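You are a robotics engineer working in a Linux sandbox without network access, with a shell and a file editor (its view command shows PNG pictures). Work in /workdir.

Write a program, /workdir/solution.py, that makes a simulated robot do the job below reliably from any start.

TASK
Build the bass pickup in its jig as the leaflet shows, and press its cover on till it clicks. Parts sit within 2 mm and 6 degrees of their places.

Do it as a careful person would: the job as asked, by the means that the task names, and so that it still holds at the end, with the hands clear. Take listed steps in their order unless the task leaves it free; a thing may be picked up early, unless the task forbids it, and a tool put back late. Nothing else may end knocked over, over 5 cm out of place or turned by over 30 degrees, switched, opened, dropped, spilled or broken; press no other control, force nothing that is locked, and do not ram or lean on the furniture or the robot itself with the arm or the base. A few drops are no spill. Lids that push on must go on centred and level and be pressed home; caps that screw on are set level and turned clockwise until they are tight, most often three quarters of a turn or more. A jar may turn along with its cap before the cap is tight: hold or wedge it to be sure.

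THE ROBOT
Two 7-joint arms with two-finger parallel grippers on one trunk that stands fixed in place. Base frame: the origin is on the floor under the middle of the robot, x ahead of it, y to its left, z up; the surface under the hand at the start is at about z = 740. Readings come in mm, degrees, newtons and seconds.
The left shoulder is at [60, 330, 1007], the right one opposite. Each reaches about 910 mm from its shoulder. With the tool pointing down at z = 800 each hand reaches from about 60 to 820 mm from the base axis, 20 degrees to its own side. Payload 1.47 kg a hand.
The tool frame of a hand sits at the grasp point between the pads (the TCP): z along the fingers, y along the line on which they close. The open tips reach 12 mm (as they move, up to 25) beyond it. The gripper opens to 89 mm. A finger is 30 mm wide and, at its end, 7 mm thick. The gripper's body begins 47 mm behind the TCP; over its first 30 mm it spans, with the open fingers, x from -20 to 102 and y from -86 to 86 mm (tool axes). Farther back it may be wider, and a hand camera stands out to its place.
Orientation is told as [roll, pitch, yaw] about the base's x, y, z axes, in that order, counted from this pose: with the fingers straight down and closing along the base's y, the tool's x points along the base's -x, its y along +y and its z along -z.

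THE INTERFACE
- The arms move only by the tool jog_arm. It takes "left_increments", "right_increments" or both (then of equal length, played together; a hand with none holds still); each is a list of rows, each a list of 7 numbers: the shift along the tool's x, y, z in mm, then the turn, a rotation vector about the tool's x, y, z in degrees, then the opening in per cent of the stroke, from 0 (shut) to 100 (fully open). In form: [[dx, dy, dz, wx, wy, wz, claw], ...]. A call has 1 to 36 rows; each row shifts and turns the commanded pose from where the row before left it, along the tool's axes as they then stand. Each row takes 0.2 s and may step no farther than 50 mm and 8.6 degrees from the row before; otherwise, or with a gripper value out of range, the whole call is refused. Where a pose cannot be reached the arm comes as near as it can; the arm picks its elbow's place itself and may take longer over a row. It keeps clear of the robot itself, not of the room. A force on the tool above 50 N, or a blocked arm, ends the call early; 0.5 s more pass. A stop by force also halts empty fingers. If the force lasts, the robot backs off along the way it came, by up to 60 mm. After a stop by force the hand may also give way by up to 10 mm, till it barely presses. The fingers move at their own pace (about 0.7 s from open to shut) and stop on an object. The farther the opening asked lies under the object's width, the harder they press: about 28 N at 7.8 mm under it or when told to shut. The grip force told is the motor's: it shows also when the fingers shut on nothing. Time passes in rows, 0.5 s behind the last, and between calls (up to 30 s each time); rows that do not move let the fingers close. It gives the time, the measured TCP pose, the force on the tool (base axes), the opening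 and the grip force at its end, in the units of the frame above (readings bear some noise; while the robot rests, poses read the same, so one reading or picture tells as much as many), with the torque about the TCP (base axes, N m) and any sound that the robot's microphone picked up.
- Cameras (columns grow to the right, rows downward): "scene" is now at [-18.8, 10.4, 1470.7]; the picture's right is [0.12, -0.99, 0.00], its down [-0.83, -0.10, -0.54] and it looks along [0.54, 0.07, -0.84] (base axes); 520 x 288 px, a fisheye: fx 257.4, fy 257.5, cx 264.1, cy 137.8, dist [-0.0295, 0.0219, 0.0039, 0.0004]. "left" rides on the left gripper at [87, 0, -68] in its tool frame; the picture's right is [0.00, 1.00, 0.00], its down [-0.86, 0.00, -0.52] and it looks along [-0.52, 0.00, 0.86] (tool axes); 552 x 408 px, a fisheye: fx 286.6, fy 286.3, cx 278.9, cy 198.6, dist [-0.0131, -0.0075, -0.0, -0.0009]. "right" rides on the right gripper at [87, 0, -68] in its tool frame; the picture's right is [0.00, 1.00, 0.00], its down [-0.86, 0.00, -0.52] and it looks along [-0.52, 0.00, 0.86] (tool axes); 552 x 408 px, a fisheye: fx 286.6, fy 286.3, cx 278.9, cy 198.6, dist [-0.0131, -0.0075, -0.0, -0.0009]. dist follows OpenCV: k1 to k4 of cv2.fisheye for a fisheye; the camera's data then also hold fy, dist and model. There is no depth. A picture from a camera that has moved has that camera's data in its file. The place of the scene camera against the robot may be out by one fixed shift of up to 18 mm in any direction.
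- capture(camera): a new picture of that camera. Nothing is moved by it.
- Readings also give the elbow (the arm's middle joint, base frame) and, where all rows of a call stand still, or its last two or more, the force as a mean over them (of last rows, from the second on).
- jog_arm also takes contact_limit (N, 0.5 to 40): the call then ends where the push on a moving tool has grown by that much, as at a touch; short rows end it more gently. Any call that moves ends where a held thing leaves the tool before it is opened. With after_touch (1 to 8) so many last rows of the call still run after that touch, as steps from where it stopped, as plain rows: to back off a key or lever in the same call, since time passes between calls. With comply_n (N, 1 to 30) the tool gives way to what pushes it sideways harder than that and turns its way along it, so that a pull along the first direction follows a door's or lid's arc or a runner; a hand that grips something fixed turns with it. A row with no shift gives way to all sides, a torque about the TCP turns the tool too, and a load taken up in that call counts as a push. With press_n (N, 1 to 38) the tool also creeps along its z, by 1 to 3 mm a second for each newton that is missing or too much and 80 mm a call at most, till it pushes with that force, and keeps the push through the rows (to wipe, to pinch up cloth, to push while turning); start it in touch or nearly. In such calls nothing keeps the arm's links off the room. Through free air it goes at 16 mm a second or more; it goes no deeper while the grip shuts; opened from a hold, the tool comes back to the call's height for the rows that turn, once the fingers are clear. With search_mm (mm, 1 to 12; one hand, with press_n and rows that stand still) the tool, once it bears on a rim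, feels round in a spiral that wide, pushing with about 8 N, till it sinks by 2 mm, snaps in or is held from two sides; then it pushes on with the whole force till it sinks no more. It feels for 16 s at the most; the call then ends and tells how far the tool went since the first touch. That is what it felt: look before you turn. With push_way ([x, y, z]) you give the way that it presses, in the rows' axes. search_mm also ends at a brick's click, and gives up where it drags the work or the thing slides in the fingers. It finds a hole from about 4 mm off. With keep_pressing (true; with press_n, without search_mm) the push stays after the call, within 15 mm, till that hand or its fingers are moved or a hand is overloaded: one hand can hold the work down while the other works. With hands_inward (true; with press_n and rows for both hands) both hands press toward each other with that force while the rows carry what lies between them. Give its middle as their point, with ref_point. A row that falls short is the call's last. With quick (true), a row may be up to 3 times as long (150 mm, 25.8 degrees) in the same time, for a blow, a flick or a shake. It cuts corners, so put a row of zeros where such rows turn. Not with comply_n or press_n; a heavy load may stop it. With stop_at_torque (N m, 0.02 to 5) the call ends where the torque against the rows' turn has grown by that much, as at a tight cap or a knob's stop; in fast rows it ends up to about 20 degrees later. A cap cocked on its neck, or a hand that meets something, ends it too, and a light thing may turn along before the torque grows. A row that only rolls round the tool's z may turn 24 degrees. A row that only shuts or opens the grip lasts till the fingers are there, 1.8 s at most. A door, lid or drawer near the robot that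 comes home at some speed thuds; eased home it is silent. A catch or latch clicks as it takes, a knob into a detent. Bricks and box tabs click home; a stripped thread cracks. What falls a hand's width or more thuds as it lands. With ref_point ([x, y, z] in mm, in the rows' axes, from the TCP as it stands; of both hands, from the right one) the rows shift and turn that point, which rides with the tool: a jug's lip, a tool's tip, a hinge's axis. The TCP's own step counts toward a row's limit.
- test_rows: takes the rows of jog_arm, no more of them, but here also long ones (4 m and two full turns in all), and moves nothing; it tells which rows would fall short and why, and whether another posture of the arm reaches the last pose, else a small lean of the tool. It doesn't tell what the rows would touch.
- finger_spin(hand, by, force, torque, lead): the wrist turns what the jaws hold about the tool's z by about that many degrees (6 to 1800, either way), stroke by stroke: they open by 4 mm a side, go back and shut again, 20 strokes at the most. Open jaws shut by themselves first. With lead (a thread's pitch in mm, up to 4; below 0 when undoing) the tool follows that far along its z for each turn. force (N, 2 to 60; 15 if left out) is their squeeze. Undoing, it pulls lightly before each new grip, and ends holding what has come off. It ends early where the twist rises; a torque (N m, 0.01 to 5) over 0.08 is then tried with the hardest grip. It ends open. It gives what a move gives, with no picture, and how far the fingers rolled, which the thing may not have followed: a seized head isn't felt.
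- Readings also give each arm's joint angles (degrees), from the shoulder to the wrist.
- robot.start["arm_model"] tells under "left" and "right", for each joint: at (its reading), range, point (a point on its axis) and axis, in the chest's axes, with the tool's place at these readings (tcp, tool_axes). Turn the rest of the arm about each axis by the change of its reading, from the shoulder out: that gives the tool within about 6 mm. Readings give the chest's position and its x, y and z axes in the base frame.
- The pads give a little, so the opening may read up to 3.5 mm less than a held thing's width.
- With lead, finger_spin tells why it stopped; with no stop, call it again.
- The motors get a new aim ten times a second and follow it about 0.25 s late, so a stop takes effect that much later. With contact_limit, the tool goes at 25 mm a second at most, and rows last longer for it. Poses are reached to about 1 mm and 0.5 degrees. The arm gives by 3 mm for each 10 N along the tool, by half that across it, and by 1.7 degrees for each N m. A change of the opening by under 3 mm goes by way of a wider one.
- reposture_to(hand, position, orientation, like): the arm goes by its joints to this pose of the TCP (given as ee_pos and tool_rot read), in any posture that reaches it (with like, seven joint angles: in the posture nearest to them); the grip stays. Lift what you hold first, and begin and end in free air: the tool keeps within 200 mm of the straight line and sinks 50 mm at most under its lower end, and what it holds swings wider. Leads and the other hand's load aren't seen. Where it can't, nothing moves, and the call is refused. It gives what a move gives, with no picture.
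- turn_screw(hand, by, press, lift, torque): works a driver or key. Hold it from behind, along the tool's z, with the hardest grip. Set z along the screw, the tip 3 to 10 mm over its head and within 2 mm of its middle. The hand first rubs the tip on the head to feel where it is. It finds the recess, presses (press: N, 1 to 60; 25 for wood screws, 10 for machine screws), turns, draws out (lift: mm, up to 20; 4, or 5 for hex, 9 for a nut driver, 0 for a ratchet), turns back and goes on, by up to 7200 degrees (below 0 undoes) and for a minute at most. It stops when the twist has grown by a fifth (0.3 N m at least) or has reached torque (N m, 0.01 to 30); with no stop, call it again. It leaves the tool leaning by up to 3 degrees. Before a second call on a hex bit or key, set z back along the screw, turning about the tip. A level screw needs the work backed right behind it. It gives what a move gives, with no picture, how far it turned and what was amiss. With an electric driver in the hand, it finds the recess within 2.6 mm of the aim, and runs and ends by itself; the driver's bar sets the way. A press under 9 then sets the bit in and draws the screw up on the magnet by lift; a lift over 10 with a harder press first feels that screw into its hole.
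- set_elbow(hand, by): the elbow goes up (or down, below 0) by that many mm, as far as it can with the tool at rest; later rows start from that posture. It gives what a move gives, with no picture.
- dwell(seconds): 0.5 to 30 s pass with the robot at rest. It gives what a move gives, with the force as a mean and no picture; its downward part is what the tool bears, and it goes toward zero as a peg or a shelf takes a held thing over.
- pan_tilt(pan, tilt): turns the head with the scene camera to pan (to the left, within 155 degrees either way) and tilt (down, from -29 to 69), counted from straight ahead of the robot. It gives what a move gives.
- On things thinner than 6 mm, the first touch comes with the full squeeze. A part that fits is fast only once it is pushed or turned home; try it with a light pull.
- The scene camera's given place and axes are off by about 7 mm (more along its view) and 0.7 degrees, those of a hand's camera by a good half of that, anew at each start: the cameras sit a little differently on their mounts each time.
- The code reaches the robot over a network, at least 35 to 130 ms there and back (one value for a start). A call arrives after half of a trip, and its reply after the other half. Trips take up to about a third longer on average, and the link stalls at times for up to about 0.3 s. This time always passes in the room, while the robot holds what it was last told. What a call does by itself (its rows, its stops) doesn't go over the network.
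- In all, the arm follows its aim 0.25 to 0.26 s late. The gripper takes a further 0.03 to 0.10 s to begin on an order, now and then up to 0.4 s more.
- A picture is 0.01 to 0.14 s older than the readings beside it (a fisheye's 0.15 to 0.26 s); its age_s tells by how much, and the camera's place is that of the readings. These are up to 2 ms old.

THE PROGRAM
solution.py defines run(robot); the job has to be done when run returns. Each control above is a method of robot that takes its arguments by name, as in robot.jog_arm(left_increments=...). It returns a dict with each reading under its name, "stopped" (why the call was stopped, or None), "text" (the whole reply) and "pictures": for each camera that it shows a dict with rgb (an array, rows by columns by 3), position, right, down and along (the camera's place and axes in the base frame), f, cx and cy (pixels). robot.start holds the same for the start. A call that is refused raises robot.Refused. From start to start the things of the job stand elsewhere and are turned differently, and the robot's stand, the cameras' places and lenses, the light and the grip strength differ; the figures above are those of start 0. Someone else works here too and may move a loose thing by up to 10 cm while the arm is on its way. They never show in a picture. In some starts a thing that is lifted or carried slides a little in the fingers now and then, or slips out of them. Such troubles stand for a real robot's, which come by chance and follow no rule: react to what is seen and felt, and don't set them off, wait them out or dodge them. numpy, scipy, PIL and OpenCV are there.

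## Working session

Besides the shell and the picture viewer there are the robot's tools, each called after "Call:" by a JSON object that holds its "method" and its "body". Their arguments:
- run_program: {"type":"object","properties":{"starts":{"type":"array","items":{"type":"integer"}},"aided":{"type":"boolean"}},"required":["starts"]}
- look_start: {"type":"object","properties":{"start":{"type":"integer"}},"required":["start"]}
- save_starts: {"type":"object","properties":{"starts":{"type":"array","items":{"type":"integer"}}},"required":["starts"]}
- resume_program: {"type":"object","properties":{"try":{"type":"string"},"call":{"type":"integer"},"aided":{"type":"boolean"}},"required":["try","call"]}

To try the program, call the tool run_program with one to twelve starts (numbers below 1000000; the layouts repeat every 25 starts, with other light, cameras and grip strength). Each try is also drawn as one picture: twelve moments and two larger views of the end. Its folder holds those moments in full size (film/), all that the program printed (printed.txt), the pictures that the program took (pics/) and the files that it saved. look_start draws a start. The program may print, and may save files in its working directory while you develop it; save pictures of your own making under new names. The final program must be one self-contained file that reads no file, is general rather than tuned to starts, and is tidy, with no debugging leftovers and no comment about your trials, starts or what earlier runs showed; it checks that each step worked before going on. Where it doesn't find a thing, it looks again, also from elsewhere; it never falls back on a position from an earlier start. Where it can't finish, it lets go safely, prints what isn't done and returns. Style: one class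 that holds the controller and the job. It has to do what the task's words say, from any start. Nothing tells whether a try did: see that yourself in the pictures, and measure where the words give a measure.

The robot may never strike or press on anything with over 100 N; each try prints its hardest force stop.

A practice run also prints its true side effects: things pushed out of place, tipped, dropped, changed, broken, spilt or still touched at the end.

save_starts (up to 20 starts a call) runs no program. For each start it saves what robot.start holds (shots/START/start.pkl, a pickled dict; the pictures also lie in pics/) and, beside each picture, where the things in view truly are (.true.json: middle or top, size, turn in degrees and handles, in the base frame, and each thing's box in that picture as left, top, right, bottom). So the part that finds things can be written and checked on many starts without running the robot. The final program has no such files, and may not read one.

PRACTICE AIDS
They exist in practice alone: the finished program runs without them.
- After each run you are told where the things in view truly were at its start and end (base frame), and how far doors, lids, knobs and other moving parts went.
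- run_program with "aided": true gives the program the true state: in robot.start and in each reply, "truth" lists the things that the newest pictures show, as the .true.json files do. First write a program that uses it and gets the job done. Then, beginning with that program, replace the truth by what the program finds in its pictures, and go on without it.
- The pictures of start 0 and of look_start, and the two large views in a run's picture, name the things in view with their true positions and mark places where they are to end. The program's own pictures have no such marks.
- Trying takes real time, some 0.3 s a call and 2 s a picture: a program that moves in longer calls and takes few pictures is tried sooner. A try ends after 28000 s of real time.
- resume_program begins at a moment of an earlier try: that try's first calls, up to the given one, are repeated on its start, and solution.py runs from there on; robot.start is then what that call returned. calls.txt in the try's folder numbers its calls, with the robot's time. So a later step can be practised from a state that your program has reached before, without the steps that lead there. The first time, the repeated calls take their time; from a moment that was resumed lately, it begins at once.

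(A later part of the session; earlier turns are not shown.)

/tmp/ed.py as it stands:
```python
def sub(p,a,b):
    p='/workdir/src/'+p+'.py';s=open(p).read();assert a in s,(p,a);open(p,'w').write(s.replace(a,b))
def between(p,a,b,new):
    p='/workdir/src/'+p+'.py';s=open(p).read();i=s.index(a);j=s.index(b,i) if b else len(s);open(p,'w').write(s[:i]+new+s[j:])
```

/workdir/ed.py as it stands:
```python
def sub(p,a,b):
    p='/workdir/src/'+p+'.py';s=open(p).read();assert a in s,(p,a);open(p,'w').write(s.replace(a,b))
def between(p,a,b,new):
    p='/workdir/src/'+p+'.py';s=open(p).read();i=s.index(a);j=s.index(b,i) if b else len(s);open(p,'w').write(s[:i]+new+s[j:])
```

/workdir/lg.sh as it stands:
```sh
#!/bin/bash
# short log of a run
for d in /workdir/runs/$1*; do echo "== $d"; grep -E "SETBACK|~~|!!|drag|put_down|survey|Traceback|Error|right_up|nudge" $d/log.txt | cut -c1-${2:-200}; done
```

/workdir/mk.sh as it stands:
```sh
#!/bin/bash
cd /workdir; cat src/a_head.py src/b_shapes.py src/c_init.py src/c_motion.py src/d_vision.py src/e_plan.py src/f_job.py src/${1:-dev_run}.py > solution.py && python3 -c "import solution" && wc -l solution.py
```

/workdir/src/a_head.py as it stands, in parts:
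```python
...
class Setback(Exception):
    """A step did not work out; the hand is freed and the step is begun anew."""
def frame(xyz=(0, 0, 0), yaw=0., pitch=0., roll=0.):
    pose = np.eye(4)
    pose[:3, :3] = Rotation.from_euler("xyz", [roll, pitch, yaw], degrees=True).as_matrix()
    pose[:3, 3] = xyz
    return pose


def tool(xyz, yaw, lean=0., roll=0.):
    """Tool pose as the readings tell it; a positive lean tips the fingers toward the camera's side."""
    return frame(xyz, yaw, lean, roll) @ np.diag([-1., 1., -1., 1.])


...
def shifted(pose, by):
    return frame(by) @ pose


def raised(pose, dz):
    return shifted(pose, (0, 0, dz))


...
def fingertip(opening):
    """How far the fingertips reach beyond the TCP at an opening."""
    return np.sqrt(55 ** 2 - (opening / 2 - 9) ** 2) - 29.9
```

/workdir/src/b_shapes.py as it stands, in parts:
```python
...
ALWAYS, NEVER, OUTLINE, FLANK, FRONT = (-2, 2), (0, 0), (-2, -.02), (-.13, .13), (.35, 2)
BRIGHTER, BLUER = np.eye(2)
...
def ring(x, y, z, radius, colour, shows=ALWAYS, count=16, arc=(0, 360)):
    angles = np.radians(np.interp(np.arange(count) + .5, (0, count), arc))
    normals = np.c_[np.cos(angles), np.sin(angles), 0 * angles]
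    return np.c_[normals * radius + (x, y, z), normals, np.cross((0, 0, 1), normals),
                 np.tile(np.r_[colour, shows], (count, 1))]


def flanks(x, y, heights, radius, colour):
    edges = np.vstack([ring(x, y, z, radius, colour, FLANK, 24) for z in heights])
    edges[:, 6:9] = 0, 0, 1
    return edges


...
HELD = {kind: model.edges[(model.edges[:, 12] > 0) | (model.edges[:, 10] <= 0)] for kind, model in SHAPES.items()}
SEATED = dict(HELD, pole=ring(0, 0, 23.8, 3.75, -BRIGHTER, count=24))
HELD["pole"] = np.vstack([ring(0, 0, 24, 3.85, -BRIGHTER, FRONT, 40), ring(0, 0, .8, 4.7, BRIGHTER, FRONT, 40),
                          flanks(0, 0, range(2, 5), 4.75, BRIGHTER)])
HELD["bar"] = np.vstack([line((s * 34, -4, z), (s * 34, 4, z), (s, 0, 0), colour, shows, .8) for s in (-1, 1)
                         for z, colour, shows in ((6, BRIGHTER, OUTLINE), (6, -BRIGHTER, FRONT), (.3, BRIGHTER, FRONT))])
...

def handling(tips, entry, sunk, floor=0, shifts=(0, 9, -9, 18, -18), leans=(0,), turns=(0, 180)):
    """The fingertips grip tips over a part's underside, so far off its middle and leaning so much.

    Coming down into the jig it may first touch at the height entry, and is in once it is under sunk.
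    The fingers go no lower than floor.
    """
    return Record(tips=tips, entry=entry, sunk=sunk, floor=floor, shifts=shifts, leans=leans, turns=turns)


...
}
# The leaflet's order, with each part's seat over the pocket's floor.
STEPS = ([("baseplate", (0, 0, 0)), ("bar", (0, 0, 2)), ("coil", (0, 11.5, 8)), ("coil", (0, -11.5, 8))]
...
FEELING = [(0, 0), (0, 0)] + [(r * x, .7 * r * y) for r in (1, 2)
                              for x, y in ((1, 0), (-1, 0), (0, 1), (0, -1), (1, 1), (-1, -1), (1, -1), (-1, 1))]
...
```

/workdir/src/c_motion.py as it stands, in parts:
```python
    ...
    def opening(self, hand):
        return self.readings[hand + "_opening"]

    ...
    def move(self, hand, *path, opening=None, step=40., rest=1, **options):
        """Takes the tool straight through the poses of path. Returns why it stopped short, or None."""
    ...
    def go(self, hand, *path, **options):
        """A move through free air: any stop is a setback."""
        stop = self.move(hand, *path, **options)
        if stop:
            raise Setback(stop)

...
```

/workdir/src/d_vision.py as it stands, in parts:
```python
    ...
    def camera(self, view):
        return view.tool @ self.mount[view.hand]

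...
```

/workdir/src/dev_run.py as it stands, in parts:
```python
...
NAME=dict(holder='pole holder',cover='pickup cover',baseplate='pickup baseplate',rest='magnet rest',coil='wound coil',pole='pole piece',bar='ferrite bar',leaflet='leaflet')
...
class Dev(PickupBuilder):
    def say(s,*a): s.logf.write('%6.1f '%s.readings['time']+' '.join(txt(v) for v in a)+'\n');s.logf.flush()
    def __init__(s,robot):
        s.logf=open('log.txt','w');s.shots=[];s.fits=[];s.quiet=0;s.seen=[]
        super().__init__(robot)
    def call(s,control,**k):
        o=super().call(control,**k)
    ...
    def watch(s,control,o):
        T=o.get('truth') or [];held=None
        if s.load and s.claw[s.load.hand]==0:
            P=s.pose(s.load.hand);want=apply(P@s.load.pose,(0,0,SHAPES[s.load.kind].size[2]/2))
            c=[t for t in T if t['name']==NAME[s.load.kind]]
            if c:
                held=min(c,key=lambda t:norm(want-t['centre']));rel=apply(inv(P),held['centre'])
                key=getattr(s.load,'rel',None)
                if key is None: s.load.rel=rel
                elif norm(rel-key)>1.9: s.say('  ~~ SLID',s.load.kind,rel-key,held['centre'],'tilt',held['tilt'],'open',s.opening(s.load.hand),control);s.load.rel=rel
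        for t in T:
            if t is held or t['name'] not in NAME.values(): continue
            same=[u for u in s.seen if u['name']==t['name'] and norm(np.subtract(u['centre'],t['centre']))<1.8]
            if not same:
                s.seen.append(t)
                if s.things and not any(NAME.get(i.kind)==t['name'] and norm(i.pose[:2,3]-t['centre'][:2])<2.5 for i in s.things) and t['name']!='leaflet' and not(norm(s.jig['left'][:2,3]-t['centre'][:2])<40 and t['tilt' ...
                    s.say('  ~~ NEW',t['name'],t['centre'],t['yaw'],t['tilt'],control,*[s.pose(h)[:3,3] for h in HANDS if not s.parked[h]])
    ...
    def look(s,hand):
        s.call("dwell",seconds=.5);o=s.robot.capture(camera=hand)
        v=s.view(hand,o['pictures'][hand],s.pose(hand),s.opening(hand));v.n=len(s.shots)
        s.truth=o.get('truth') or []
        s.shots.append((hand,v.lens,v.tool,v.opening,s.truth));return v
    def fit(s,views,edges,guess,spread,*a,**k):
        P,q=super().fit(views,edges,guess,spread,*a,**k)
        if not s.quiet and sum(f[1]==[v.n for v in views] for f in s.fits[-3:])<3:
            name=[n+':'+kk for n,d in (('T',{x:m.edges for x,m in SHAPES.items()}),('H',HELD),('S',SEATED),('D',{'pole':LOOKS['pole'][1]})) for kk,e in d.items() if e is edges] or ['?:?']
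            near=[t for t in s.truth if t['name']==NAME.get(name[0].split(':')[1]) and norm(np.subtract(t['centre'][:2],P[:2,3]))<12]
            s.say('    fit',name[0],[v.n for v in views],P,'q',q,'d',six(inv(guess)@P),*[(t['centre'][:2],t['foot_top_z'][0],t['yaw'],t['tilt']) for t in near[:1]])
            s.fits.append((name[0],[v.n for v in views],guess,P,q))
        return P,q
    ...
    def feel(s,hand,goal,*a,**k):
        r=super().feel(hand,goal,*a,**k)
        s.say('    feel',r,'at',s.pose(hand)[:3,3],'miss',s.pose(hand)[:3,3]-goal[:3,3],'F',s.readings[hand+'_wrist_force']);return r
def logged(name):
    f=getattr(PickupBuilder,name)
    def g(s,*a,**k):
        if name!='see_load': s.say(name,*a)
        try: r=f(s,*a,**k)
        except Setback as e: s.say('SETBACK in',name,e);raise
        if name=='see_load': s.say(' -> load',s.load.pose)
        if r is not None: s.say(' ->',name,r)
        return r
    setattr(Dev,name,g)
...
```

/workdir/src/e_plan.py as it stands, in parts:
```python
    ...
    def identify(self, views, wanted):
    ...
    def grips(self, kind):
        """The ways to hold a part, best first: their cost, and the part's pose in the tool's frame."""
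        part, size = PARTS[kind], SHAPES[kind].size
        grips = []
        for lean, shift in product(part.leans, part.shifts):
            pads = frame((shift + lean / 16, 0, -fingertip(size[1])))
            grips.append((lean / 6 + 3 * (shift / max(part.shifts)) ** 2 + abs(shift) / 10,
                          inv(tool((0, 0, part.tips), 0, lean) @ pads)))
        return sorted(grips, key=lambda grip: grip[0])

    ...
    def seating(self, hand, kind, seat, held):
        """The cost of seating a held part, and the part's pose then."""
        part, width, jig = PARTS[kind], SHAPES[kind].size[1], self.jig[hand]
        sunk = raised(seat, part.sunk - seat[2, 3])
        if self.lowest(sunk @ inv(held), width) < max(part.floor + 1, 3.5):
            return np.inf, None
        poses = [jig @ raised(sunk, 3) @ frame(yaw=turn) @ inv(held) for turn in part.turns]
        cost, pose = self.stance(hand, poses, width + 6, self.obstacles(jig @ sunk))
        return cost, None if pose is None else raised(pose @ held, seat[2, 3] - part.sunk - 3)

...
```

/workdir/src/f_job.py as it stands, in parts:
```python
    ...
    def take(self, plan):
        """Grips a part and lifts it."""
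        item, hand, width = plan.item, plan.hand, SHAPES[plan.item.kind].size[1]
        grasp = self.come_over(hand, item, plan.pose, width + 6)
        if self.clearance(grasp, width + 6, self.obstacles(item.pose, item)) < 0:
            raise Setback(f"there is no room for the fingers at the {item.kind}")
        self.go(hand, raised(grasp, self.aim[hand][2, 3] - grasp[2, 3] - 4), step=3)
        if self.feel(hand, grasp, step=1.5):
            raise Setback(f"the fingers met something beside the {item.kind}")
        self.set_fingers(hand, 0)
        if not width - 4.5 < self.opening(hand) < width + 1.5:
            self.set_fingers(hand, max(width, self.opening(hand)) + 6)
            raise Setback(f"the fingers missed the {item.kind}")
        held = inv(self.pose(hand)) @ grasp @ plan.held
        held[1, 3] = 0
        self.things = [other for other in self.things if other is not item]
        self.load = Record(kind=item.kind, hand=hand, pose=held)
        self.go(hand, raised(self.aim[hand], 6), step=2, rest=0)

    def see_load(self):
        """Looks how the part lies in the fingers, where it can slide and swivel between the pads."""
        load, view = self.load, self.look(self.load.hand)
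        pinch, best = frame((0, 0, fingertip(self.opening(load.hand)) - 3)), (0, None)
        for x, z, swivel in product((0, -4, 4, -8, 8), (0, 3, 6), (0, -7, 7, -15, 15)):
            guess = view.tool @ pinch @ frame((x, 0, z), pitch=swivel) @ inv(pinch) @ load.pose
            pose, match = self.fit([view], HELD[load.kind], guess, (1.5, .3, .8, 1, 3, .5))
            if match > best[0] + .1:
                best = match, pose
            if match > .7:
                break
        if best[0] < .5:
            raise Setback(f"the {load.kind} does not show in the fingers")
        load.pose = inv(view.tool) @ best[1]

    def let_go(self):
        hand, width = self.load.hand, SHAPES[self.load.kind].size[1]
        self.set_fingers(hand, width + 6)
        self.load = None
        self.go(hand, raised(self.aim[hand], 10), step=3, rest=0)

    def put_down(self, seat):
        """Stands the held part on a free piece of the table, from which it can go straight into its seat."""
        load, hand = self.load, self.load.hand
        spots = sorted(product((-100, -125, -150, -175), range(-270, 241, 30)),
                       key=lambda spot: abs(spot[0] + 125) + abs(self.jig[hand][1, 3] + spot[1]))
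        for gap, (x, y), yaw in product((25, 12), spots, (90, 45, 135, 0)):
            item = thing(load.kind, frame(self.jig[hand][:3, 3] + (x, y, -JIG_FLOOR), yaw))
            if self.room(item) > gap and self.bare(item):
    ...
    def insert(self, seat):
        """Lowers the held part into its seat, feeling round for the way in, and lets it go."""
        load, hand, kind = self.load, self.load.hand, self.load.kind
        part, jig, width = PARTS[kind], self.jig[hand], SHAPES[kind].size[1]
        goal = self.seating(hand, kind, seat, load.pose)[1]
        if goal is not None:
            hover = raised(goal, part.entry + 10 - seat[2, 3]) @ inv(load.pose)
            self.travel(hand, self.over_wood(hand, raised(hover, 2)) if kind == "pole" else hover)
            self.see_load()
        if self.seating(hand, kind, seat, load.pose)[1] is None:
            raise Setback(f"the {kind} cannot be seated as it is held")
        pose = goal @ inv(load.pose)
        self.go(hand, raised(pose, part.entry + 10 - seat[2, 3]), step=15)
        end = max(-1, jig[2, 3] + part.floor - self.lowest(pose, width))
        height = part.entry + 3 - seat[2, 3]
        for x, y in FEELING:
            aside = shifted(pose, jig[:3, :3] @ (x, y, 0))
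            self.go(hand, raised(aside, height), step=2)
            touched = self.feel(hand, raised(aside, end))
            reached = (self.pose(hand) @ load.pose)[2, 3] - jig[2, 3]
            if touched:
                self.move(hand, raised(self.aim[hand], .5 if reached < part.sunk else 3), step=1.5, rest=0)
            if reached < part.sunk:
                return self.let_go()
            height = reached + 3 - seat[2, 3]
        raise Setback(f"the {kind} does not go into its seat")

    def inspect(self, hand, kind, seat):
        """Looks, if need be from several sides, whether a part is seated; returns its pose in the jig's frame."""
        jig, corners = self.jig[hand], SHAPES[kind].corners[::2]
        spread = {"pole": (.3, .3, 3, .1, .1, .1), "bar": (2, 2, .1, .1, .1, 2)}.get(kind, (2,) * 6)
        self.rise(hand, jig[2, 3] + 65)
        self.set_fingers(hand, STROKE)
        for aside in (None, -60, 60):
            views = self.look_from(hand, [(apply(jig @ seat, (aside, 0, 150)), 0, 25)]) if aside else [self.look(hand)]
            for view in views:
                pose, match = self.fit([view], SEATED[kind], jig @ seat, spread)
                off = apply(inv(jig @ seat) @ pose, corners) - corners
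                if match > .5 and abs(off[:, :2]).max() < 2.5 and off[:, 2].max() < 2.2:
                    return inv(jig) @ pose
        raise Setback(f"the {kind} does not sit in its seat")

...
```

```bash
cd /workdir && cp -r src src_v2 && python3 - <<'E'
from ed import *
between('b_shapes','HELD["pole"] = ','HELD["bar"]','''HELD["pole"] = np.vstack([ring(0, 0, .8, 4.7, BRIGHTER, FRONT, 48), flanks(0, 0, range(2, 5), 4.75, BRIGHTER)])
''')
between('b_shapes','def handling','# The leaflet','''def handling(tips, entry, caught, sunk, floor=0, shifts=(0, 9, -9, 18, -18), leans=(0,), turns=(0, 180)):
    """The fingertips grip tips over a part's underside, so far off its middle and leaning so much.

    Coming down into the jig it may first touch at the height entry; under caught it can no longer stray,
    and under sunk it is surely in. The fingers go no lower than floor.
    """
    return Record(tips=tips, entry=entry, caught=caught, sunk=sunk, floor=floor, shifts=shifts, leans=leans, turns=turns)


PARTS = {
    "baseplate": handling((3.2,), 3, 2.3, 1.6),
    "bar": handling((1.7,), 5, 5, 4.2, shifts=(0, 9, -9)),
    "coil": handling((6, 8.5), 21, 18.5, 17.5),
    "pole": handling((15, 17), 21, 17.5, 15, 27, (0, 5, -5, 9, -9, 12, -12), (0, 10, 20, 28), range(0, 360, 15)),
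    "cover": handling((7, 10), 26, 7.5, 6.3),
}
''')
between('e_plan','        for lean, shift in product(part.leans','        return sorted(grips','''        for tips, lean, shift in product(part.tips, part.leans, part.shifts):
            pads = frame((shift + lean / 16, 0, -fingertip(size[1])))
            grips.append((tips - part.tips[0] + lean / 6 + 3 * (shift / max(part.shifts)) ** 2 + abs(shift) / 10,
                          inv(tool((0, 0, tips), 0, lean) @ pads)))
''')
sub('e_plan','sunk = raised(seat, part.sunk - seat[2, 3])','sunk = raised(seat, part.caught - seat[2, 3])')
sub('e_plan','seat[2, 3] - part.sunk - 3','seat[2, 3] - part.caught - 3')
between('f_job','    def see_load','    def let_go','''    def see_load(self):
        """Looks how the part lies in the fingers, where it can slide and swivel between the pads."""
        load, view = self.load, self.look(self.load.hand)
        pinch, expected = frame((0, 0, fingertip(self.opening(load.hand)) - 3)), view.tool @ load.pose
        if load.kind == "pole":
            guesses, spread = [raised(expected, -dz) for dz in (0, 3, 6)], (1, 1, 1.2, 1, 1, .5)
        else:
            guesses, spread = [view.tool @ pinch @ frame((x, 0, z), pitch=swivel) @ inv(pinch) @ load.pose for x, z, swivel
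                               in product((0, -4, 4, -8, 8), (0, 3, 6), (0, -7, 7, -15, 15))], (1.5, .3, .8, 1, 3, .5)
        best = 0, None
        for guess in guesses:
            pose, match = self.fit([view], HELD[load.kind], guess, spread)
            if match > best[0] + .1:
                best = match, pose
            if match > .7:
                break
        match, pose = best
        if match < .5:
            raise Setback(f"the {load.kind} does not show in the fingers")
        if load.kind == "pole":
            # Its distance from the camera does not show, so a larger shift is taken for a slide downward.
            ray = pose[:3, 3] - self.camera(view)[:3, 3]
            ray /= norm(ray[:2])
            away = (pose - expected)[:2, 3] @ ray[:2]
            pose = shifted(pose, ray * (np.clip(away, -.6, .6) - away))
        load.pose = inv(view.tool) @ pose

''')
between('f_job','        height = part.entry + 3 - seat[2, 3]','    def inspect','''        height, reached = part.entry + 3 - seat[2, 3], {}
        for spot in FEELING + [None]:
            enough, spot = (part.sunk, spot) if spot else (part.caught, min(reached, key=reached.get))
            aside = shifted(pose, jig[:3, :3] @ (*spot, 0))
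            self.go(hand, raised(aside, height), step=2)
            touched = self.feel(hand, raised(aside, end))
            reached[spot] = (self.pose(hand) @ load.pose)[2, 3] - jig[2, 3]
            if touched:
                self.move(hand, raised(self.aim[hand], .5 if reached[spot] < enough else 3), step=1.5, rest=0)
            if reached[spot] < enough or not touched:
                return self.let_go()
            height = max(reached.values()) + 3 - seat[2, 3]
        raise Setback(f"the {kind} does not go into its seat")

''')
sub('f_job','''        if self.feel(hand, grasp, step=1.5):
            raise Setback(f"the fingers met something beside the {item.kind}")
''','''        if self.feel(hand, grasp, step=1.5):
            if self.pose(hand)[2, 3] > grasp[2, 3] + 1.2:
                raise Setback(f"the fingers met something beside the {item.kind}")
            self.move(hand, raised(self.aim[hand], .5), rest=0)
''')
# dev: log moves of things between start and first survey, finer slides
s=open('src/dev_run.py').read()
s=s.replace("norm(rel-key)>1.9","norm(rel-key)>1.6")
s=s.replace("        super().__init__(robot)\n","        super().__init__(robot);s.first=[t for t in robot.start.get('truth') or [] if t['name'] in NAME.values()]\n")
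s=s.replace("def logged(name):","""    def identify(s,*a):
        r=super().identify(*a)
        for t in s.first:
            if not any(NAME.get(i.kind)==t['name'] and norm(i.pose[:2,3]-t['centre'][:2])<5 for i in r) and t['name']!='leaflet': s.say('  ~~ GONE',t['name'],t['centre'])
        s.first=[];return r
def logged(name):""")
open('src/dev_run.py','w').write(s)
E
./mk.sh
```

```text
1089 solution.py
```

Call:
{"method": "run_program", "body": {"starts": [50,51,52,53,54,55,56,57,58,59,60,61], "aided": true}}

```text
start 50: the program ran to its end; ended at 698 s after 496 calls; force stops 0; side effects: none; picture: runs/024_start50/film.png
truly, at the start (base frame, mm): pickup baseplate middle [588.0, 239.0, 750.0], turned -102.0 degrees; ferrite bar middle [541.0, 103.0, 757.0], turned -96.0 degrees; wound coil middle [603.0, 36.0, 746.0], turned -95.0 degrees; wound coil middle [699.0, 322.0, 746.0], turned 147.0 degrees; pole piece middle [491.0, 215.0, 752.0], turned 129.0 degrees; pole piece middle [683.0, 192.0, 752.0], turned 156.0 degrees; pole piece middle [575.0, -75.0, 752.0], turned 37.0 degrees; pole piece middle [759.0, 116.0, 752.0], turned -86.0 degrees; pole piece middle [503.0, -90.0, 752.0], turned 81.0 degrees; pole piece middle [670.0, 261.0, 752.0], turned 5.0 degrees; pole piece middle [558.0, -3.0, 752.0], turned 38.0 degrees; pole piece middle [592.0, 159.0, 752.0], turned 64.0 degrees; pickup cover middle [531.0, -176.0, 750.0], turned 173.0 degrees; magnet rest middle [541.0, 103.0, 747.0], turned -96.0 degrees; pole holder middle [685.0, -130.0, 747.0], turned -90.0 degrees
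truly, at the end (base frame, mm): pole piece middle [687.0, 89.0, 773.0], turned 126.0 degrees; pole piece middle [664.0, 51.0, 773.0], turned 148.0 degrees; pole piece middle [687.0, 32.0, 773.0], turned 45.0 degrees; pole piece middle [663.0, 32.0, 773.0], turned -103.0 degrees; pole piece middle [687.0, 70.0, 773.0], turned 92.0 degrees; pole piece middle [663.0, 70.0, 773.0], turned -15.0 degrees; pole piece middle [687.0, 51.0, 773.0], turned 35.0 degrees; pole piece middle [663.0, 89.0, 773.0], turned 64.0 degrees; pickup cover middle [675.0, 60.0, 773.0], turned 90.0 degrees; magnet rest middle [541.0, 103.0, 747.0], turned -96.0 degrees
built 13 robot time 698.4 real 573

start 51: the program ran to its end; ended at 650 s after 464 calls; force stops 0; side effects: none; picture: runs/024_start51/film.png
truly, at the start (base frame, mm): pickup baseplate middle [536.0, 199.0, 750.0], turned -108.0 degrees; ferrite bar middle [515.0, -15.0, 757.0], turned -90.0 degrees; wound coil middle [599.0, 104.0, 746.0], turned 18.0 degrees; wound coil middle [702.0, 105.0, 746.0], turned -91.0 degrees; pole piece middle [691.0, -394.0, 752.0], turned -159.0 degrees; pole piece middle [726.0, -375.0, 752.0], turned -150.0 degrees; pole piece middle [766.0, -276.0, 752.0], turned 74.0 degrees; pole piece middle [606.0, -268.0, 752.0], turned -78.0 degrees; pole piece middle [600.0, 43.0, 752.0], turned 117.0 degrees; pole piece middle [766.0, -186.0, 752.0], turned -128.0 degrees; pole piece middle [747.0, -72.0, 752.0], turned -82.0 degrees; pole piece middle [505.0, -360.0, 752.0], turned -45.0 degrees; pickup cover middle [515.0, -147.0, 750.0], turned -14.0 degrees; magnet rest middle [515.0, -15.0, 747.0], turned -90.0 degrees; pole holder middle [685.0, -230.0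, 747.0], turned -90.0 degrees
truly, at the end (base frame, mm): pickup baseplate middle [675.0, -40.0, 769.0], turned -90.0 degrees; ferrite bar middle [675.0, -39.0, 764.0], turned -90.0 degrees; wound coil middle [687.0, -39.0, 773.0], turned 90.0 degrees; wound coil middle [664.0, -40.0, 773.0], turned -90.0 degrees; pole piece middle [687.0, -30.0, 773.0], turned 156.0 degrees; pole piece middle [664.0, -49.0, 773.0], turned -118.0 degrees; pole piece middle [664.0, -30.0, 773.0], turned -47.0 degrees; pickup cover middle [675.0, -40.0, 773.0], turned 90.0 degrees; pole holder middle [685.0, -230.0, 747.0], turned -90.0 degrees
built 13 robot time 649.6 real 535

start 52: the program ran to its end; ended at 682 s after 466 calls; force stops 0; side effects: none; picture: runs/024_start52/film.png
truly, at the start (base frame, mm): pickup baseplate middle [446.0, 225.0, 751.0], turned -139.0 degrees; ferrite bar middle [459.0, 71.0, 757.0], turned -105.0 degrees; wound coil middle [621.0, 312.0, 746.0], turned 33.0 degrees; wound coil middle [636.0, 205.0, 746.0], turned 55.0 degrees; pole piece middle [509.0, -151.0, 752.0], turned -92.0 degrees; pole piece middle [421.0, -22.0, 752.0], turned 12.0 degrees; pole piece middle [642.0, -77.0, 752.0], turned 169.0 degrees; pole piece middle [675.0, 88.0, 752.0], turned 153.0 degrees; pole piece middle [366.0, 147.0, 752.0], turned -79.0 degrees; pole piece middle [749.0, -172.0, 752.0], turned -42.0 degrees; pole piece middle [457.0, -48.0, 752.0], turned 25.0 degrees; pole piece middle [616.0, -239.0, 752.0], turned 37.0 degrees; pickup cover middle [416.0, -166.0, 750.0], turned -46.0 degrees; magnet rest middle [459.0, 71.0, 747.0], turned -105.0 degrees; pole holder middle [585.0, -130.0, 747.0], turned -90.0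 degrees
truly, at the end (base frame, mm): pickup baseplate middle [575.0, 61.0, 769.0], turned 90.0 degrees; wound coil middle [587.0, 61.0, 773.0], turned -90.0 degrees; wound coil middle [564.0, 60.0, 773.0], turned -90.0 degrees; pole piece middle [587.0, 32.0, 773.0], turned -78.0 degrees; pole piece middle [586.0, 70.0, 773.0], turned 39.0 degrees; pole piece middle [564.0, 70.0, 773.0], turned 124.0 degrees; pole piece middle [564.0, 51.0, 773.0], turned -127.0 degrees; pole piece middle [586.0, 89.0, 773.0], turned -79.0 degrees; pole piece middle [586.0, 51.0, 773.0], turned 42.0 degrees; pole piece middle [564.0, 89.0, 773.0], turned 65.0 degrees; pickup cover middle [575.0, 61.0, 773.0], turned 90.0 degrees; tuning machine middle [655.0, -574.0, 758.0], turned -90.0 degrees; tuning machine middle [656.0, -636.0, 758.0], turned -90.0 degrees; pole holder middle [585.0, -130.0, 747.0], turned -90.0 degrees; magnet rest middle [459.0, 71.0, 747.0], turned -105.0 degrees
built 13 robot time 681.5 real 554

start 53: the program ran to its end; ended at 725 s after 501 calls; force stops 0; side effects: none; picture: runs/024_start53/film.png
truly, at the start (base frame, mm): pickup baseplate middle [518.0, 202.0, 750.0], turned 65.0 degrees; ferrite bar middle [441.0, 34.0, 757.0], turned -95.0 degrees; wound coil middle [661.0, 234.0, 746.0], turned 36.0 degrees; wound coil middle [651.0, 141.0, 746.0], turned 168.0 degrees; pole piece middle [506.0, 6.0, 752.0], turned 168.0 degrees; pole piece middle [474.0, -198.0, 752.0], turned 3.0 degrees; pole piece middle [582.0, -362.0, 752.0], turned -102.0 degrees; pole piece middle [697.0, -75.0, 752.0], turned -63.0 degrees; pole piece middle [569.0, -188.0, 752.0], turned -179.0 degrees; pole piece middle [543.0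, 122.0, 752.0], turned 62.0 degrees; pole piece middle [524.0, -185.0, 752.0], turned -74.0 degrees; pole piece middle [681.0, 24.0, 752.0], turned -37.0 degrees; pickup cover middle [502.0, -103.0, 750.0], turned -126.0 degrees; magnet rest middle [441.0, 34.0, 747.0], turned -95.0 degrees; pole holder middle [635.0, -180.0, 747.0], turned -90.0 degrees
truly, at the end (base frame, mm): pickup baseplate middle [625.0, 10.0, 769.0], turned -90.0 degrees; wound coil middle [614.0, 10.0, 773.0], turned -90.0 degrees; wound coil middle [637.0, 10.0, 773.0], turned 90.0 degrees; pole piece middle [637.0, 20.0, 773.0], turned 162.0 degrees; pole piece middle [637.0, 39.0, 773.0], turned 24.0 degrees; pole piece middle [614.0, 19.0, 773.0], turned -72.0 degrees; pole piece middle [614.0, -19.0, 773.0], turned -28.0 degrees; pole piece middle [613.0, 38.0, 773.0], turned -162.0 degrees; pole piece middle [636.0, -18.0, 773.0], turned 38.0 degrees; pole piece middle [637.0, 1.0, 773.0], turned -57.0 degrees; pole piece middle [614.0, 1.0, 773.0], turned -59.0 degrees; pickup cover middle [625.0, 10.0, 773.0], turned -90.0 degrees; pole holder middle [635.0, -180.0, 747.0], turned -90.0 degrees
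Setback: stopped in row 1 (left hand): the held thing left the tool; the commanded pose is now the measured one
built 13 robot time 725.2 real 571

start 54: the program ran to its end; ended at 772 s after 536 calls; force stops 0; side effects: none; picture: runs/024_start54/film.png
truly, at the start (base frame, mm): pickup baseplate middle [508.0, 157.0, 751.0], turned -170.0 degrees; ferrite bar middle [517.0, -23.0, 757.0], turned -96.0 degrees; wound coil middle [617.0, 221.0, 746.0], turned 131.0 degrees; wound coil middle [740.0, 186.0, 746.0], turned -146.0 degrees; pole piece middle [587.0, 18.0, 752.0], turned 63.0 degrees; pole piece middle [592.0, 111.0, 752.0], turned -75.0 degrees; pole piece middle [602.0, -303.0, 752.0], turned -123.0 degrees; pole piece middle [632.0, -303.0, 752.0], turned 95.0 degrees; pole piece middle [496.0, 67.0, 752.0], turned 124.0 degrees; pole piece middle [582.0, -264.0, 752.0], turned 27.0 degrees; pole piece middle [521.0, -222.0, 752.0], turned -114.0 degrees; pole piece middle [451.0, -79.0, 752.0], turned 68.0 degrees; pickup cover middle [570.0, -142.0, 750.0], turned -143.0 degrees; magnet rest middle [517.0, -23.0, 747.0], turned -96.0 degrees; pole holder middle [685.0, -180.0, 747.0], turned -90.0 degrees
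truly, at the end (base frame, mm): pickup baseplate middle [675.0, 10.0, 769.0], turned 90.0 degrees; wound coil middle [687.0, 10.0, 773.0], turned 90.0 degrees; wound coil middle [664.0, 10.0, 773.0], turned 90.0 degrees; pole piece middle [665.0, 38.0, 773.0], turned 65.0 degrees; pole piece middle [664.0, 19.0, 773.0], turned -82.0 degrees; pole piece middle [687.0, 19.0, 773.0], turned 118.0 degrees; pole piece middle [687.0, -18.0, 773.0], turned 65.0 degrees; pole piece middle [687.0, 1.0, 773.0], turned -105.0 degrees; pole piece middle [687.0, 38.0, 773.0], turned 78.0 degrees; pickup cover middle [675.0, 10.0, 773.0], turned -90.0 degrees
Setback: the baseplate is no longer where it was
built 13 robot time 771.5 real 620

start 55: the program ran to its end; ended at 600 s after 381 calls; force stops 0; side effects: none; picture: runs/024_start55/film.png
truly, at the start (base frame, mm): pickup baseplate middle [461.0, 280.0, 750.0], turned 66.0 degrees; ferrite bar middle [464.0, 36.0, 757.0], turned -89.0 degrees; wound coil middle [546.0, 7.0, 746.0], turned 101.0 degrees; wound coil middle [515.0, 171.0, 746.0], turned 153.0 degrees; pole piece middle [551.0, -90.0, 752.0], turned 75.0 degrees; pole piece middle [444.0, -73.0, 752.0], turned -171.0 degrees; pole piece middle [531.0, -118.0, 752.0], turned -20.0 degrees; pole piece middle [615.0, -241.0, 752.0], turned -62.0 degrees; pole piece middle [505.0, 115.0, 752.0], turned 55.0 degrees; pole piece middle [742.0, -193.0, 752.0], turned 35.0 degrees; pole piece middle [706.0, -99.0, 752.0], turned 30.0 degrees; pole piece middle [670.0, -227.0, 752.0], turned 21.0 degrees; pickup cover middle [542.0, -229.0, 750.0], turned -93.0 degrees; magnet rest middle [464.0, 36.0, 747.0], turned -89.0 degrees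; pole holder middle [635.0, -130.0, 747.0], turned -90.0 degrees
truly, at the end (base frame, mm): pickup baseplate middle [577.0, 164.0, 764.0], turned -63.0 degrees; ferrite bar middle [464.0, 36.0, 757.0], turned -89.0 degrees; wound coil middle [546.0, 7.0, 746.0], turned 101.0 degrees; wound coil middle [515.0, 171.0, 746.0], turned 153.0 degrees; pole piece middle [551.0, -90.0, 752.0], turned 75.0 degrees; pole piece middle [444.0, -73.0, 752.0], turned -171.0 degrees; pole piece middle [531.0, -118.0, 752.0], turned -20.0 degrees; pole piece middle [615.0, -241.0, 752.0], turned -62.0 degrees; pole piece middle [505.0, 115.0, 752.0], turned 55.0 degrees; pole piece middle [742.0, -193.0, 752.0], turned 35.0 degrees; pole piece middle [706.0, -99.0, 752.0], turned 30.0 degrees; pole piece middle [670.0, -227.0, 752.0], turned 21.0 degrees; pickup cover middle [542.0, -229.0, 750.0], turned -93.0 degrees; tuning machine middle [705.0, -574.0, 758.0], turned -90.0 degrees
Setback: stopped in row 12 (left hand): the held thing left the tool; the commanded pose is now the measured one
Setback: stopped in row 14 (left hand): the held thing left the tool; the commanded pose is now the measured one
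Setback: the baseplate is not to be seen
Setback: the baseplate is not to be seen
Setback: the baseplate is not to be seen
Setback: the baseplate is not to be seen
built 0 robot time 600.4 real 616

start 56: the program ran to its end; ended at 759 s after 524 calls; force stops 0; side effects: none; picture: runs/024_start56/film.png
truly, at the start (base frame, mm): pickup baseplate middle [615.0, 140.0, 751.0], turned -7.0 degrees; ferrite bar middle [508.0, 78.0, 757.0], turned -109.0 degrees; wound coil middle [433.0, -33.0, 746.0], turned 90.0 degrees; wound coil middle [478.0, 182.0, 746.0], turned -157.0 degrees; pole piece middle [732.0, -7.0, 752.0], turned -39.0 degrees; pole piece middle [728.0, -163.0, 752.0], turned -136.0 degrees; pole piece middle [741.0, -55.0, 752.0], turned -85.0 degrees; pole piece middle [541.0, -60.0, 752.0], turned -109.0 degrees; pole piece middle [733.0, 31.0, 752.0], turned -101.0 degrees; pole piece middle [738.0, -117.0, 752.0], turned -11.0 degrees; pole piece middle [740.0, -316.0, 752.0], turned -132.0 degrees; pickup cover middle [520.0, -129.0, 750.0], turned -158.0 degrees; magnet rest middle [508.0, 78.0, 747.0], turned -109.0 degrees; pole holder middle [635.0, -180.0, 747.0], turned -90.0 degrees
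truly, at the end (base frame, mm): pickup baseplate middle [625.0, 10.0, 769.0], turned -90.0 degrees; ferrite bar middle [625.0, 10.0, 764.0], turned -90.0 degrees; wound coil middle [595.0, -9.0, 771.0], turned 90.0 degrees; wound coil middle [637.0, 10.0, 773.0], turned -90.0 degrees; pole piece middle [732.0, -7.0, 752.0], turned -39.0 degrees; pole piece middle [728.0, -163.0, 752.0], turned -136.0 degrees; pole piece middle [741.0, -55.0, 752.0], turned -85.0 degrees; pole piece middle [541.0, -60.0, 752.0], turned -109.0 degrees; pole piece middle [733.0, 31.0, 752.0], turned -101.0 degrees; pole piece middle [738.0, -117.0, 752.0], turned -11.0 degrees; pole piece middle [676.0, 39.0, 752.0], turned 25.0 degrees; pole piece middle [740.0, -316.0, 752.0], turned -132.0 degrees; pickup cover middle [520.0, -129.0, 750.0], turned -158.0 degrees; pole holder middle [635.0, -180.0, 747.0], turned -90.0 degrees; magnet rest middle [507.0, 78.0, 747.0], turned -108.0 degrees
Setback: the fingers met something beside the coil
Setback: stopped in row 9 (right hand): the held thing left the tool; the commanded pose is now the measured one
Setback: the coil is not to be seen
Setback: the coil is not to be seen
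Setback: the coil is not to be seen
Setback: the coil is not to be seen
Setback: the coil is not to be seen
Setback: the coil is not to be seen
built 3 robot time 758.5 real 704

start 57: the program ran to its end; ended at 588 s after 352 calls; force stops 0; side effects: none; picture: runs/024_start57/film.png
truly, at the start (base frame, mm): pickup baseplate middle [421.0, 377.0, 750.0], turned 120.0 degrees; ferrite bar middle [471.0, 85.0, 757.0], turned -83.0 degrees; wound coil middle [536.0, 277.0, 746.0], turned 161.0 degrees; wound coil middle [455.0, 222.0, 746.0], turned 100.0 degrees; pole piece middle [469.0, -29.0, 752.0], turned 4.0 degrees; pole piece middle [547.0, 23.0, 752.0], turned -122.0 degrees; pole piece middle [662.0, -146.0, 752.0], turned -28.0 degrees; pole piece middle [641.0, -230.0, 752.0], turned 33.0 degrees; pole piece middle [502.0, -120.0, 752.0], turned 23.0 degrees; pole piece middle [399.0, 36.0, 752.0], turned -151.0 degrees; pole piece middle [661.0, -38.0, 752.0], turned -101.0 degrees; pickup cover middle [428.0, -178.0, 750.0], turned 84.0 degrees; magnet rest middle [471.0, 85.0, 747.0], turned -83.0 degrees; pole holder middle [585.0, -80.0, 747.0], turned -90.0 degrees; leaflet middle [802.0, 101.0, 873.0], turned -94.0 degrees
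truly, at the end (base frame, mm): pickup baseplate middle [575.0, 108.0, 771.0], turned 90.0 degrees; ferrite bar middle [471.0, 85.0, 757.0], turned -83.0 degrees; wound coil middle [536.0, 277.0, 746.0], turned 161.0 degrees; wound coil middle [455.0, 222.0, 746.0], turned 100.0 degrees; pole piece middle [469.0, -29.0, 752.0], turned 4.0 degrees; pole piece middle [547.0, 23.0, 752.0], turned -122.0 degrees; pole piece middle [662.0, -146.0, 752.0], turned -28.0 degrees; pole piece middle [641.0, -230.0, 752.0], turned 33.0 degrees; pole piece middle [624.0, 95.0, 752.0], turned -132.0 degrees; pole piece middle [502.0, -120.0, 752.0], turned 23.0 degrees; pole piece middle [399.0, 36.0, 752.0], turned -151.0 degrees; pole piece middle [661.0, -38.0, 752.0], turned -101.0 degrees; pickup cover middle [428.0, -178.0, 750.0], turned 84.0 degrees; tuning machine middle [655.0, -524.0, 758.0], turned -90.0 degrees; tuning machine middle [655.0, -586.0, 758.0], turned -90.0 degrees; magnet rest middle [471.0, 85.0, 747.0], turned -83.0 degrees
Setback: stopped in row 12 (left hand): the held thing left the tool; the commanded pose is now the measured one
Setback: the baseplate is not to be seen
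Setback: the baseplate is not to be seen
Setback: the baseplate is not to be seen
Setback: the baseplate is not to be seen
Setback: the baseplate is not to be seen
built 0 robot time 587.5 real 570

start 58: the program ran to its end; ended at 1147 s after 792 calls; force stops 0; side effects: none; picture: runs/024_start58/film.png
truly, at the start (base frame, mm): pickup baseplate middle [554.0, 264.0, 750.0], turned -83.0 degrees; ferrite bar middle [535.0, -11.0, 757.0], turned -63.0 degrees; wound coil middle [649.0, 157.0, 746.0], turned 67.0 degrees; wound coil middle [501.0, 129.0, 746.0], turned -83.0 degrees; pole piece middle [548.0, -309.0, 752.0], turned -95.0 degrees; pole piece middle [607.0, -107.0, 752.0], turned 53.0 degrees; pole piece middle [464.0, -25.0, 752.0], turned 9.0 degrees; pole piece middle [562.0, 63.0, 752.0], turned 9.0 degrees; pole piece middle [753.0, -119.0, 752.0], turned 107.0 degrees; pole piece middle [763.0, 129.0, 752.0], turned 9.0 degrees; pole piece middle [556.0, 105.0, 752.0], turned 79.0 degrees; pole piece middle [669.0, -329.0, 752.0], turned -74.0 degrees; pickup cover middle [519.0, -158.0, 750.0], turned -92.0 degrees; magnet rest middle [535.0, -11.0, 747.0], turned -63.0 degrees; pole holder middle [685.0, -180.0, 747.0], turned -90.0 degrees
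truly, at the end (base frame, mm): pickup baseplate middle [675.0, 10.0, 769.0], turned -90.0 degrees; wound coil middle [663.0, 10.0, 773.0], turned -90.0 degrees; wound coil middle [686.0, 10.0, 773.0], turned -90.0 degrees; pole piece middle [686.0, 19.0, 773.0], turned -78.0 degrees; pole piece middle [624.0, -107.0, 745.0], turned 92.0 degrees; pole piece middle [686.0, 38.0, 773.0], turned 26.0 degrees; pole piece middle [686.0, -19.0, 773.0], turned -14.0 degrees; pole piece middle [663.0, 19.0, 773.0], turned 126.0 degrees; pole piece middle [663.0, 0.0, 773.0], turned -4.0 degrees; pole piece middle [686.0, 0.0, 773.0], turned 61.0 degrees; pole piece middle [663.0, 38.0, 773.0], turned -54.0 degrees; pickup cover middle [519.0, -158.0, 750.0], turned -92.0 degrees
Setback: stopped in row 3 (left hand): the held thing left the tool; the commanded pose is now the measured one
Setback: the pole cannot be seated as it is held
Setback: the pole is not to be seen
Setback: the pole is not to be seen
Setback: the pole is not to be seen
Setback: the pole is not to be seen
Setback: the pole is not to be seen
Setback: the pole is not to be seen
built 11 robot time 1146.8 real 961

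start 59: the program ran to its end; ended at 843 s after 579 calls; force stops 0; side effects: none; picture: runs/024_start59/film.png
truly, at the start (base frame, mm): pickup baseplate middle [763.0, 191.0, 751.0], turned 95.0 degrees; ferrite bar middle [541.0, 116.0, 757.0], turned -88.0 degrees; wound coil middle [552.0, 224.0, 746.0], turned -63.0 degrees; wound coil middle [678.0, 325.0, 746.0], turned 13.0 degrees; pole piece middle [616.0, -40.0, 752.0], turned -25.0 degrees; pole piece middle [698.0, -210.0, 752.0], turned 152.0 degrees; pole piece middle [577.0, -125.0, 752.0], turned -109.0 degrees; pole piece middle [476.0, 66.0, 752.0], turned -150.0 degrees; pole piece middle [737.0, 99.0, 752.0], turned 177.0 degrees; pole piece middle [527.0, -106.0, 752.0], turned -122.0 degrees; pole piece middle [595.0, 97.0, 752.0], turned -7.0 degrees; pole piece middle [613.0, 62.0, 752.0], turned -104.0 degrees; pickup cover middle [518.0, -13.0, 750.0], turned 110.0 degrees; magnet rest middle [541.0, 116.0, 747.0], turned -88.0 degrees; pole holder middle [685.0, -80.0, 747.0], turned -90.0 degrees
truly, at the end (base frame, mm): pole piece middle [663.0, 139.0, 773.0], turned -1.0 degrees; pole piece middle [663.0, 120.0, 773.0], turned 169.0 degrees; pole piece middle [686.0, 101.0, 773.0], turned -75.0 degrees; pole piece middle [685.0, 139.0, 773.0], turned -145.0 degrees; pole piece middle [663.0, 102.0, 773.0], turned 157.0 degrees; pole piece middle [686.0, 120.0, 773.0], turned -95.0 degrees; pole piece middle [686.0, 82.0, 773.0], turned -29.0 degrees; pole piece middle [664.0, 82.0, 773.0], turned -115.0 degrees; pickup cover middle [675.0, 111.0, 773.0], turned 90.0 degrees; magnet rest middle [541.0, 116.0, 747.0], turned -88.0 degrees
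Setback: the baseplate is no longer where it was
built 13 robot time 842.6 real 673

start 60: the program ran to its end; ended at 624 s after 450 calls; force stops 0; side effects: none; picture: runs/024_start60/film.png
truly, at the start (base frame, mm): pickup baseplate middle [559.0, 263.0, 751.0], turned 144.0 degrees; ferrite bar middle [531.0, 22.0, 757.0], turned -95.0 degrees; wound coil middle [707.0, 356.0, 746.0], turned -163.0 degrees; wound coil middle [546.0, 144.0, 746.0], turned -174.0 degrees; pole piece middle [464.0, 176.0, 752.0], turned 99.0 degrees; pole piece middle [618.0, -139.0, 752.0], turned -58.0 degrees; pole piece middle [581.0, 24.0, 752.0], turned 171.0 degrees; pole piece middle [612.0, -96.0, 752.0], turned -108.0 degrees; pole piece middle [592.0, -32.0, 752.0], turned -16.0 degrees; pole piece middle [750.0, -27.0, 752.0], turned -65.0 degrees; pole piece middle [503.0, -57.0, 752.0], turned 152.0 degrees; pole piece middle [755.0, 87.0, 752.0], turned -55.0 degrees; pickup cover middle [537.0, -184.0, 750.0], turned 94.0 degrees; magnet rest middle [531.0, 22.0, 747.0], turned -95.0 degrees; pole holder middle [685.0, -130.0, 747.0], turned -90.0 degrees
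truly, at the end (base frame, mm): pole piece middle [687.0, 89.0, 773.0], turned 101.0 degrees; pole piece middle [664.0, 70.0, 773.0], turned -11.0 degrees; pole piece middle [686.0, 51.0, 773.0], turned 168.0 degrees; pole piece middle [664.0, 89.0, 773.0], turned -66.0 degrees; pole piece middle [686.0, 32.0, 773.0], turned -20.0 degrees; pole piece middle [664.0, 51.0, 773.0], turned -86.0 degrees; pole piece middle [687.0, 70.0, 773.0], turned 161.0 degrees; pole piece middle [664.0, 33.0, 773.0], turned -80.0 degrees; pickup cover middle [675.0, 60.0, 773.0], turned 90.0 degrees
built 13 robot time 624.3 real 494

start 61: the program ran to its end; ended at 663 s after 462 calls; force stops 0; side effects: none; picture: runs/024_start61/film.png
truly, at the start (base frame, mm): pickup baseplate middle [492.0, 27.0, 750.0], turned -95.0 degrees; ferrite bar middle [522.0, -136.0, 757.0], turned -93.0 degrees; wound coil middle [521.0, 174.0, 746.0], turned -112.0 degrees; wound coil middle [710.0, 202.0, 746.0], turned 62.0 degrees; pole piece middle [711.0, -407.0, 752.0], turned -52.0 degrees; pole piece middle [509.0, -54.0, 752.0], turned -111.0 degrees; pole piece middle [541.0, -270.0, 752.0], turned -80.0 degrees; pole piece middle [471.0, -167.0, 752.0], turned 160.0 degrees; pole piece middle [564.0, 85.0, 752.0], turned 124.0 degrees; pole piece middle [645.0, 56.0, 752.0], turned 65.0 degrees; pole piece middle [503.0, -272.0, 752.0], turned 159.0 degrees; pole piece middle [718.0, -4.0, 752.0], turned 100.0 degrees; pickup cover middle [534.0, -370.0, 750.0], turned 175.0 degrees; magnet rest middle [522.0, -136.0, 747.0], turned -93.0 degrees; pole holder middle [635.0, -230.0, 747.0], turned -90.0 degrees
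truly, at the end (base frame, mm): pickup baseplate middle [625.0, -40.0, 769.0], turned -90.0 degrees; wound coil middle [636.0, -40.0, 773.0], turned 90.0 degrees; wound coil middle [613.0, -40.0, 773.0], turned -90.0 degrees; pole piece middle [613.0, -50.0, 773.0], turned -32.0 degrees; pole piece middle [636.0, -69.0, 773.0], turned -49.0 degrees; pole piece middle [636.0, -12.0, 773.0], turned -179.0 degrees; pole piece middle [613.0, -12.0, 773.0], turned 110.0 degrees; pole piece middle [613.0, -31.0, 773.0], turned -3.0 degrees; pole piece middle [636.0, -31.0, 773.0], turned -169.0 degrees; pole piece middle [613.0, -68.0, 773.0], turned 131.0 degrees; pickup cover middle [625.0, -40.0, 773.0], turned -90.0 degrees; pole holder middle [635.0, -230.0, 747.0], turned -90.0 degrees; magnet rest middle [522.0, -136.0, 747.0], turned -93.0 degrees
built 13 robot time 662.6 real 533
```

```bash
cd /workdir && ./lg.sh 024 150 | grep -v "survey$" | grep -v "snap\|as much as was\|SETBACK in insert stopped" | sed 's/the held thing left the tool; the commanded pose is now the measured one None \[\]/LEFT/; s/\.00//g'
```

```text
== /workdir/runs/024_start50
 255.8 drag <kind=coil pose=[603.04  35.8  740.21   0.     0.    84.56]> [ -0.25 -11.41   8.     0.     0.     0.11]
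 280.1   ~~ NEW wound coil [576, 13, 746] -95 0 jog_arm [572.1  13.1 777.3]
== /workdir/runs/024_start51
== /workdir/runs/024_start52
== /workdir/runs/024_start53
 354.5   ~~ SLID pole [ 0.03  0.17 57.  ] [506, 7, 752] tilt 0 open 0.30 jog_arm
 355.3   !! jog_arm stopped in row 1 (left hand): LEFT [left, [507.70, 6.9
 688.0   ~~ SLID cover [-0.76 -0.12  3.8 ] [625, 8, 802] tilt 6 open 53.40 jog_arm
== /workdir/runs/024_start54
 135.1   ~~ NEW pickup baseplate [574, 163, 751] -171 0 jog_arm [506.6 157.6 794.4]
 136.2 SETBACK in take the baseplate is no longer where it was
 299.9 drag <kind=coil pose=[740.07 186.52 740.05   0.     0.    33.52]> [  0.35 -11.35   8.     0.     0.    -0.26]
 320.6   ~~ NEW wound coil [729, 252, 746] -146 0 jog_arm [729.7 252.1 777.3]
 321.6   ~~ NEW wound coil [729, 255, 746] -146 0 jog_arm [729.  254.9 777.3]
 323.2   ~~ NEW wound coil [727, 256, 746] -146 0 jog_arm [728.3 256.1 781.9]
== /workdir/runs/024_start55
 146.2   !! jog_arm stopped in row 12 (left hand): LEFT [left, [528.50, 18
 146.2   ~~ SLID baseplate [-23.73 -33.71  48.78] [504, 222, 751] tilt 0 open 0 jog_arm
 148.7   ~~ NEW pickup baseplate [504, 222, 751] 4 0 jog_arm [528.4 190.2 825.2]
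 178.7 drag <kind=baseplate pose=[504.27 222.48 740.25   0.     0.     3.47]> [0. 0. 0. 0. 0. 0.]
 205.4   ~~ NEW pickup baseplate [512, 256, 750] 3 0 jog_arm [511.4 256.2 769.3]
 267.2   !! jog_arm stopped in row 14 (left hand): LEFT [left, [603.70, 94
 267.2   ~~ SLID baseplate [-73.85   5.69  41.58] [577, 164, 764] tilt 17 open 0 jog_arm
 268.2   ~~ SLID baseplate [1.6  1.35 0.77] [577, 164, 764] tilt 17 open 0 dwell
 269.8   ~~ NEW pickup baseplate [577, 164, 764] -63 17 jog_arm [604.8  96.9 830.5]
== /workdir/runs/024_start56
 205.1   ~~ NEW wound coil [445, -66, 747] 90 1 jog_arm [433.8 -33.3 793.5]
 208.1   ~~ NEW wound coil [452, -83, 746] 90 0 jog_arm [433.4 -33.2 778.3]
 208.1 SETBACK in take the fingers met something beside the coil
 265.5   !! jog_arm stopped in row 9 (right hand): LEFT [right, [637.90, 8
 265.5   ~~ SLID coil [-18.34 -42.6   30.65] [595, -9, 772] tilt 18 open 0.20 jog_arm
 268.1   ~~ NEW wound coil [595, -9, 772] 91 18 jog_arm [637.1   8.7 833.3]
 366.8   ~~ SLID coil [-0.07 -0.59  1.49] [636, 10, 795] tilt 1 open 22 jog_arm
== /workdir/runs/024_start57
 155.3   !! jog_arm stopped in row 12 (left hand): LEFT [left, [575.20, 10
 155.3   ~~ SLID baseplate [ 2.44  0.35 35.5 ] [575, 108, 771] tilt 2 open 0 jog_arm
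== /workdir/runs/024_start58
 466.9   ~~ SLID pole [-0.95  1.42 47.3 ] [605, -108, 761] tilt 14 open 2 jog_arm
 468.0   !! jog_arm stopped in row 3 (left hand): LEFT [left, [625.40, -73
 468.0   ~~ SLID pole [21.85 25.17 16.87] [624, -107, 745] tilt 90 open 0.10 jog_arm
 469.1   ~~ SLID pole [-0.03 -4.73  0.07] [624, -107, 745] tilt 90 open 0.10 dwell
 470.5   ~~ NEW pole piece [624, -107, 745] 92 90 jog_arm [622.3 -76.6 844.6]
 638.8 SETBACK in insert the pole cannot be seated as it is held
 639.9 put_down [ 10.12 -11.72   2.     0.     0.     0.  ]
 654.2   ~~ NEW pole piece [575, 39, 752] -6 0 jog_arm [569.1  41.7 778.7]
== /workdir/runs/024_start59
 121.5 drag <kind=baseplate pose=[763.15 191.23 739.98   0.     0.    94.92]> [0. 0. 0. 0. 0. 0.]
 146.5   ~~ NEW pickup baseplate [748, 219, 750] 95 0 jog_arm [749.6 223.  769.9]
 197.7   ~~ NEW pickup baseplate [785, 260, 751] 103 0 jog_arm [747.3 220.7 793.7]
 198.8 SETBACK in take the baseplate is no longer where it was
 234.7 drag <kind=baseplate pose=[785.6  260.9  739.87   0.     0.   103.58]> [0. 0. 0. 0. 0. 0.]
 266.1   ~~ NEW pickup baseplate [726, 238, 750] 99 0 jog_arm [724.2 238.7 770.3]
 267.4   ~~ NEW pickup baseplate [720, 236, 750] 99 0 jog_arm [718.5 236.6 770.3]
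== /workdir/runs/024_start60
 411.6   ~~ SLID pole [-0.73  1.34  0.8 ] [687, 110, 804] tilt 1 open 9.30 dwell
== /workdir/runs/024_start61
```

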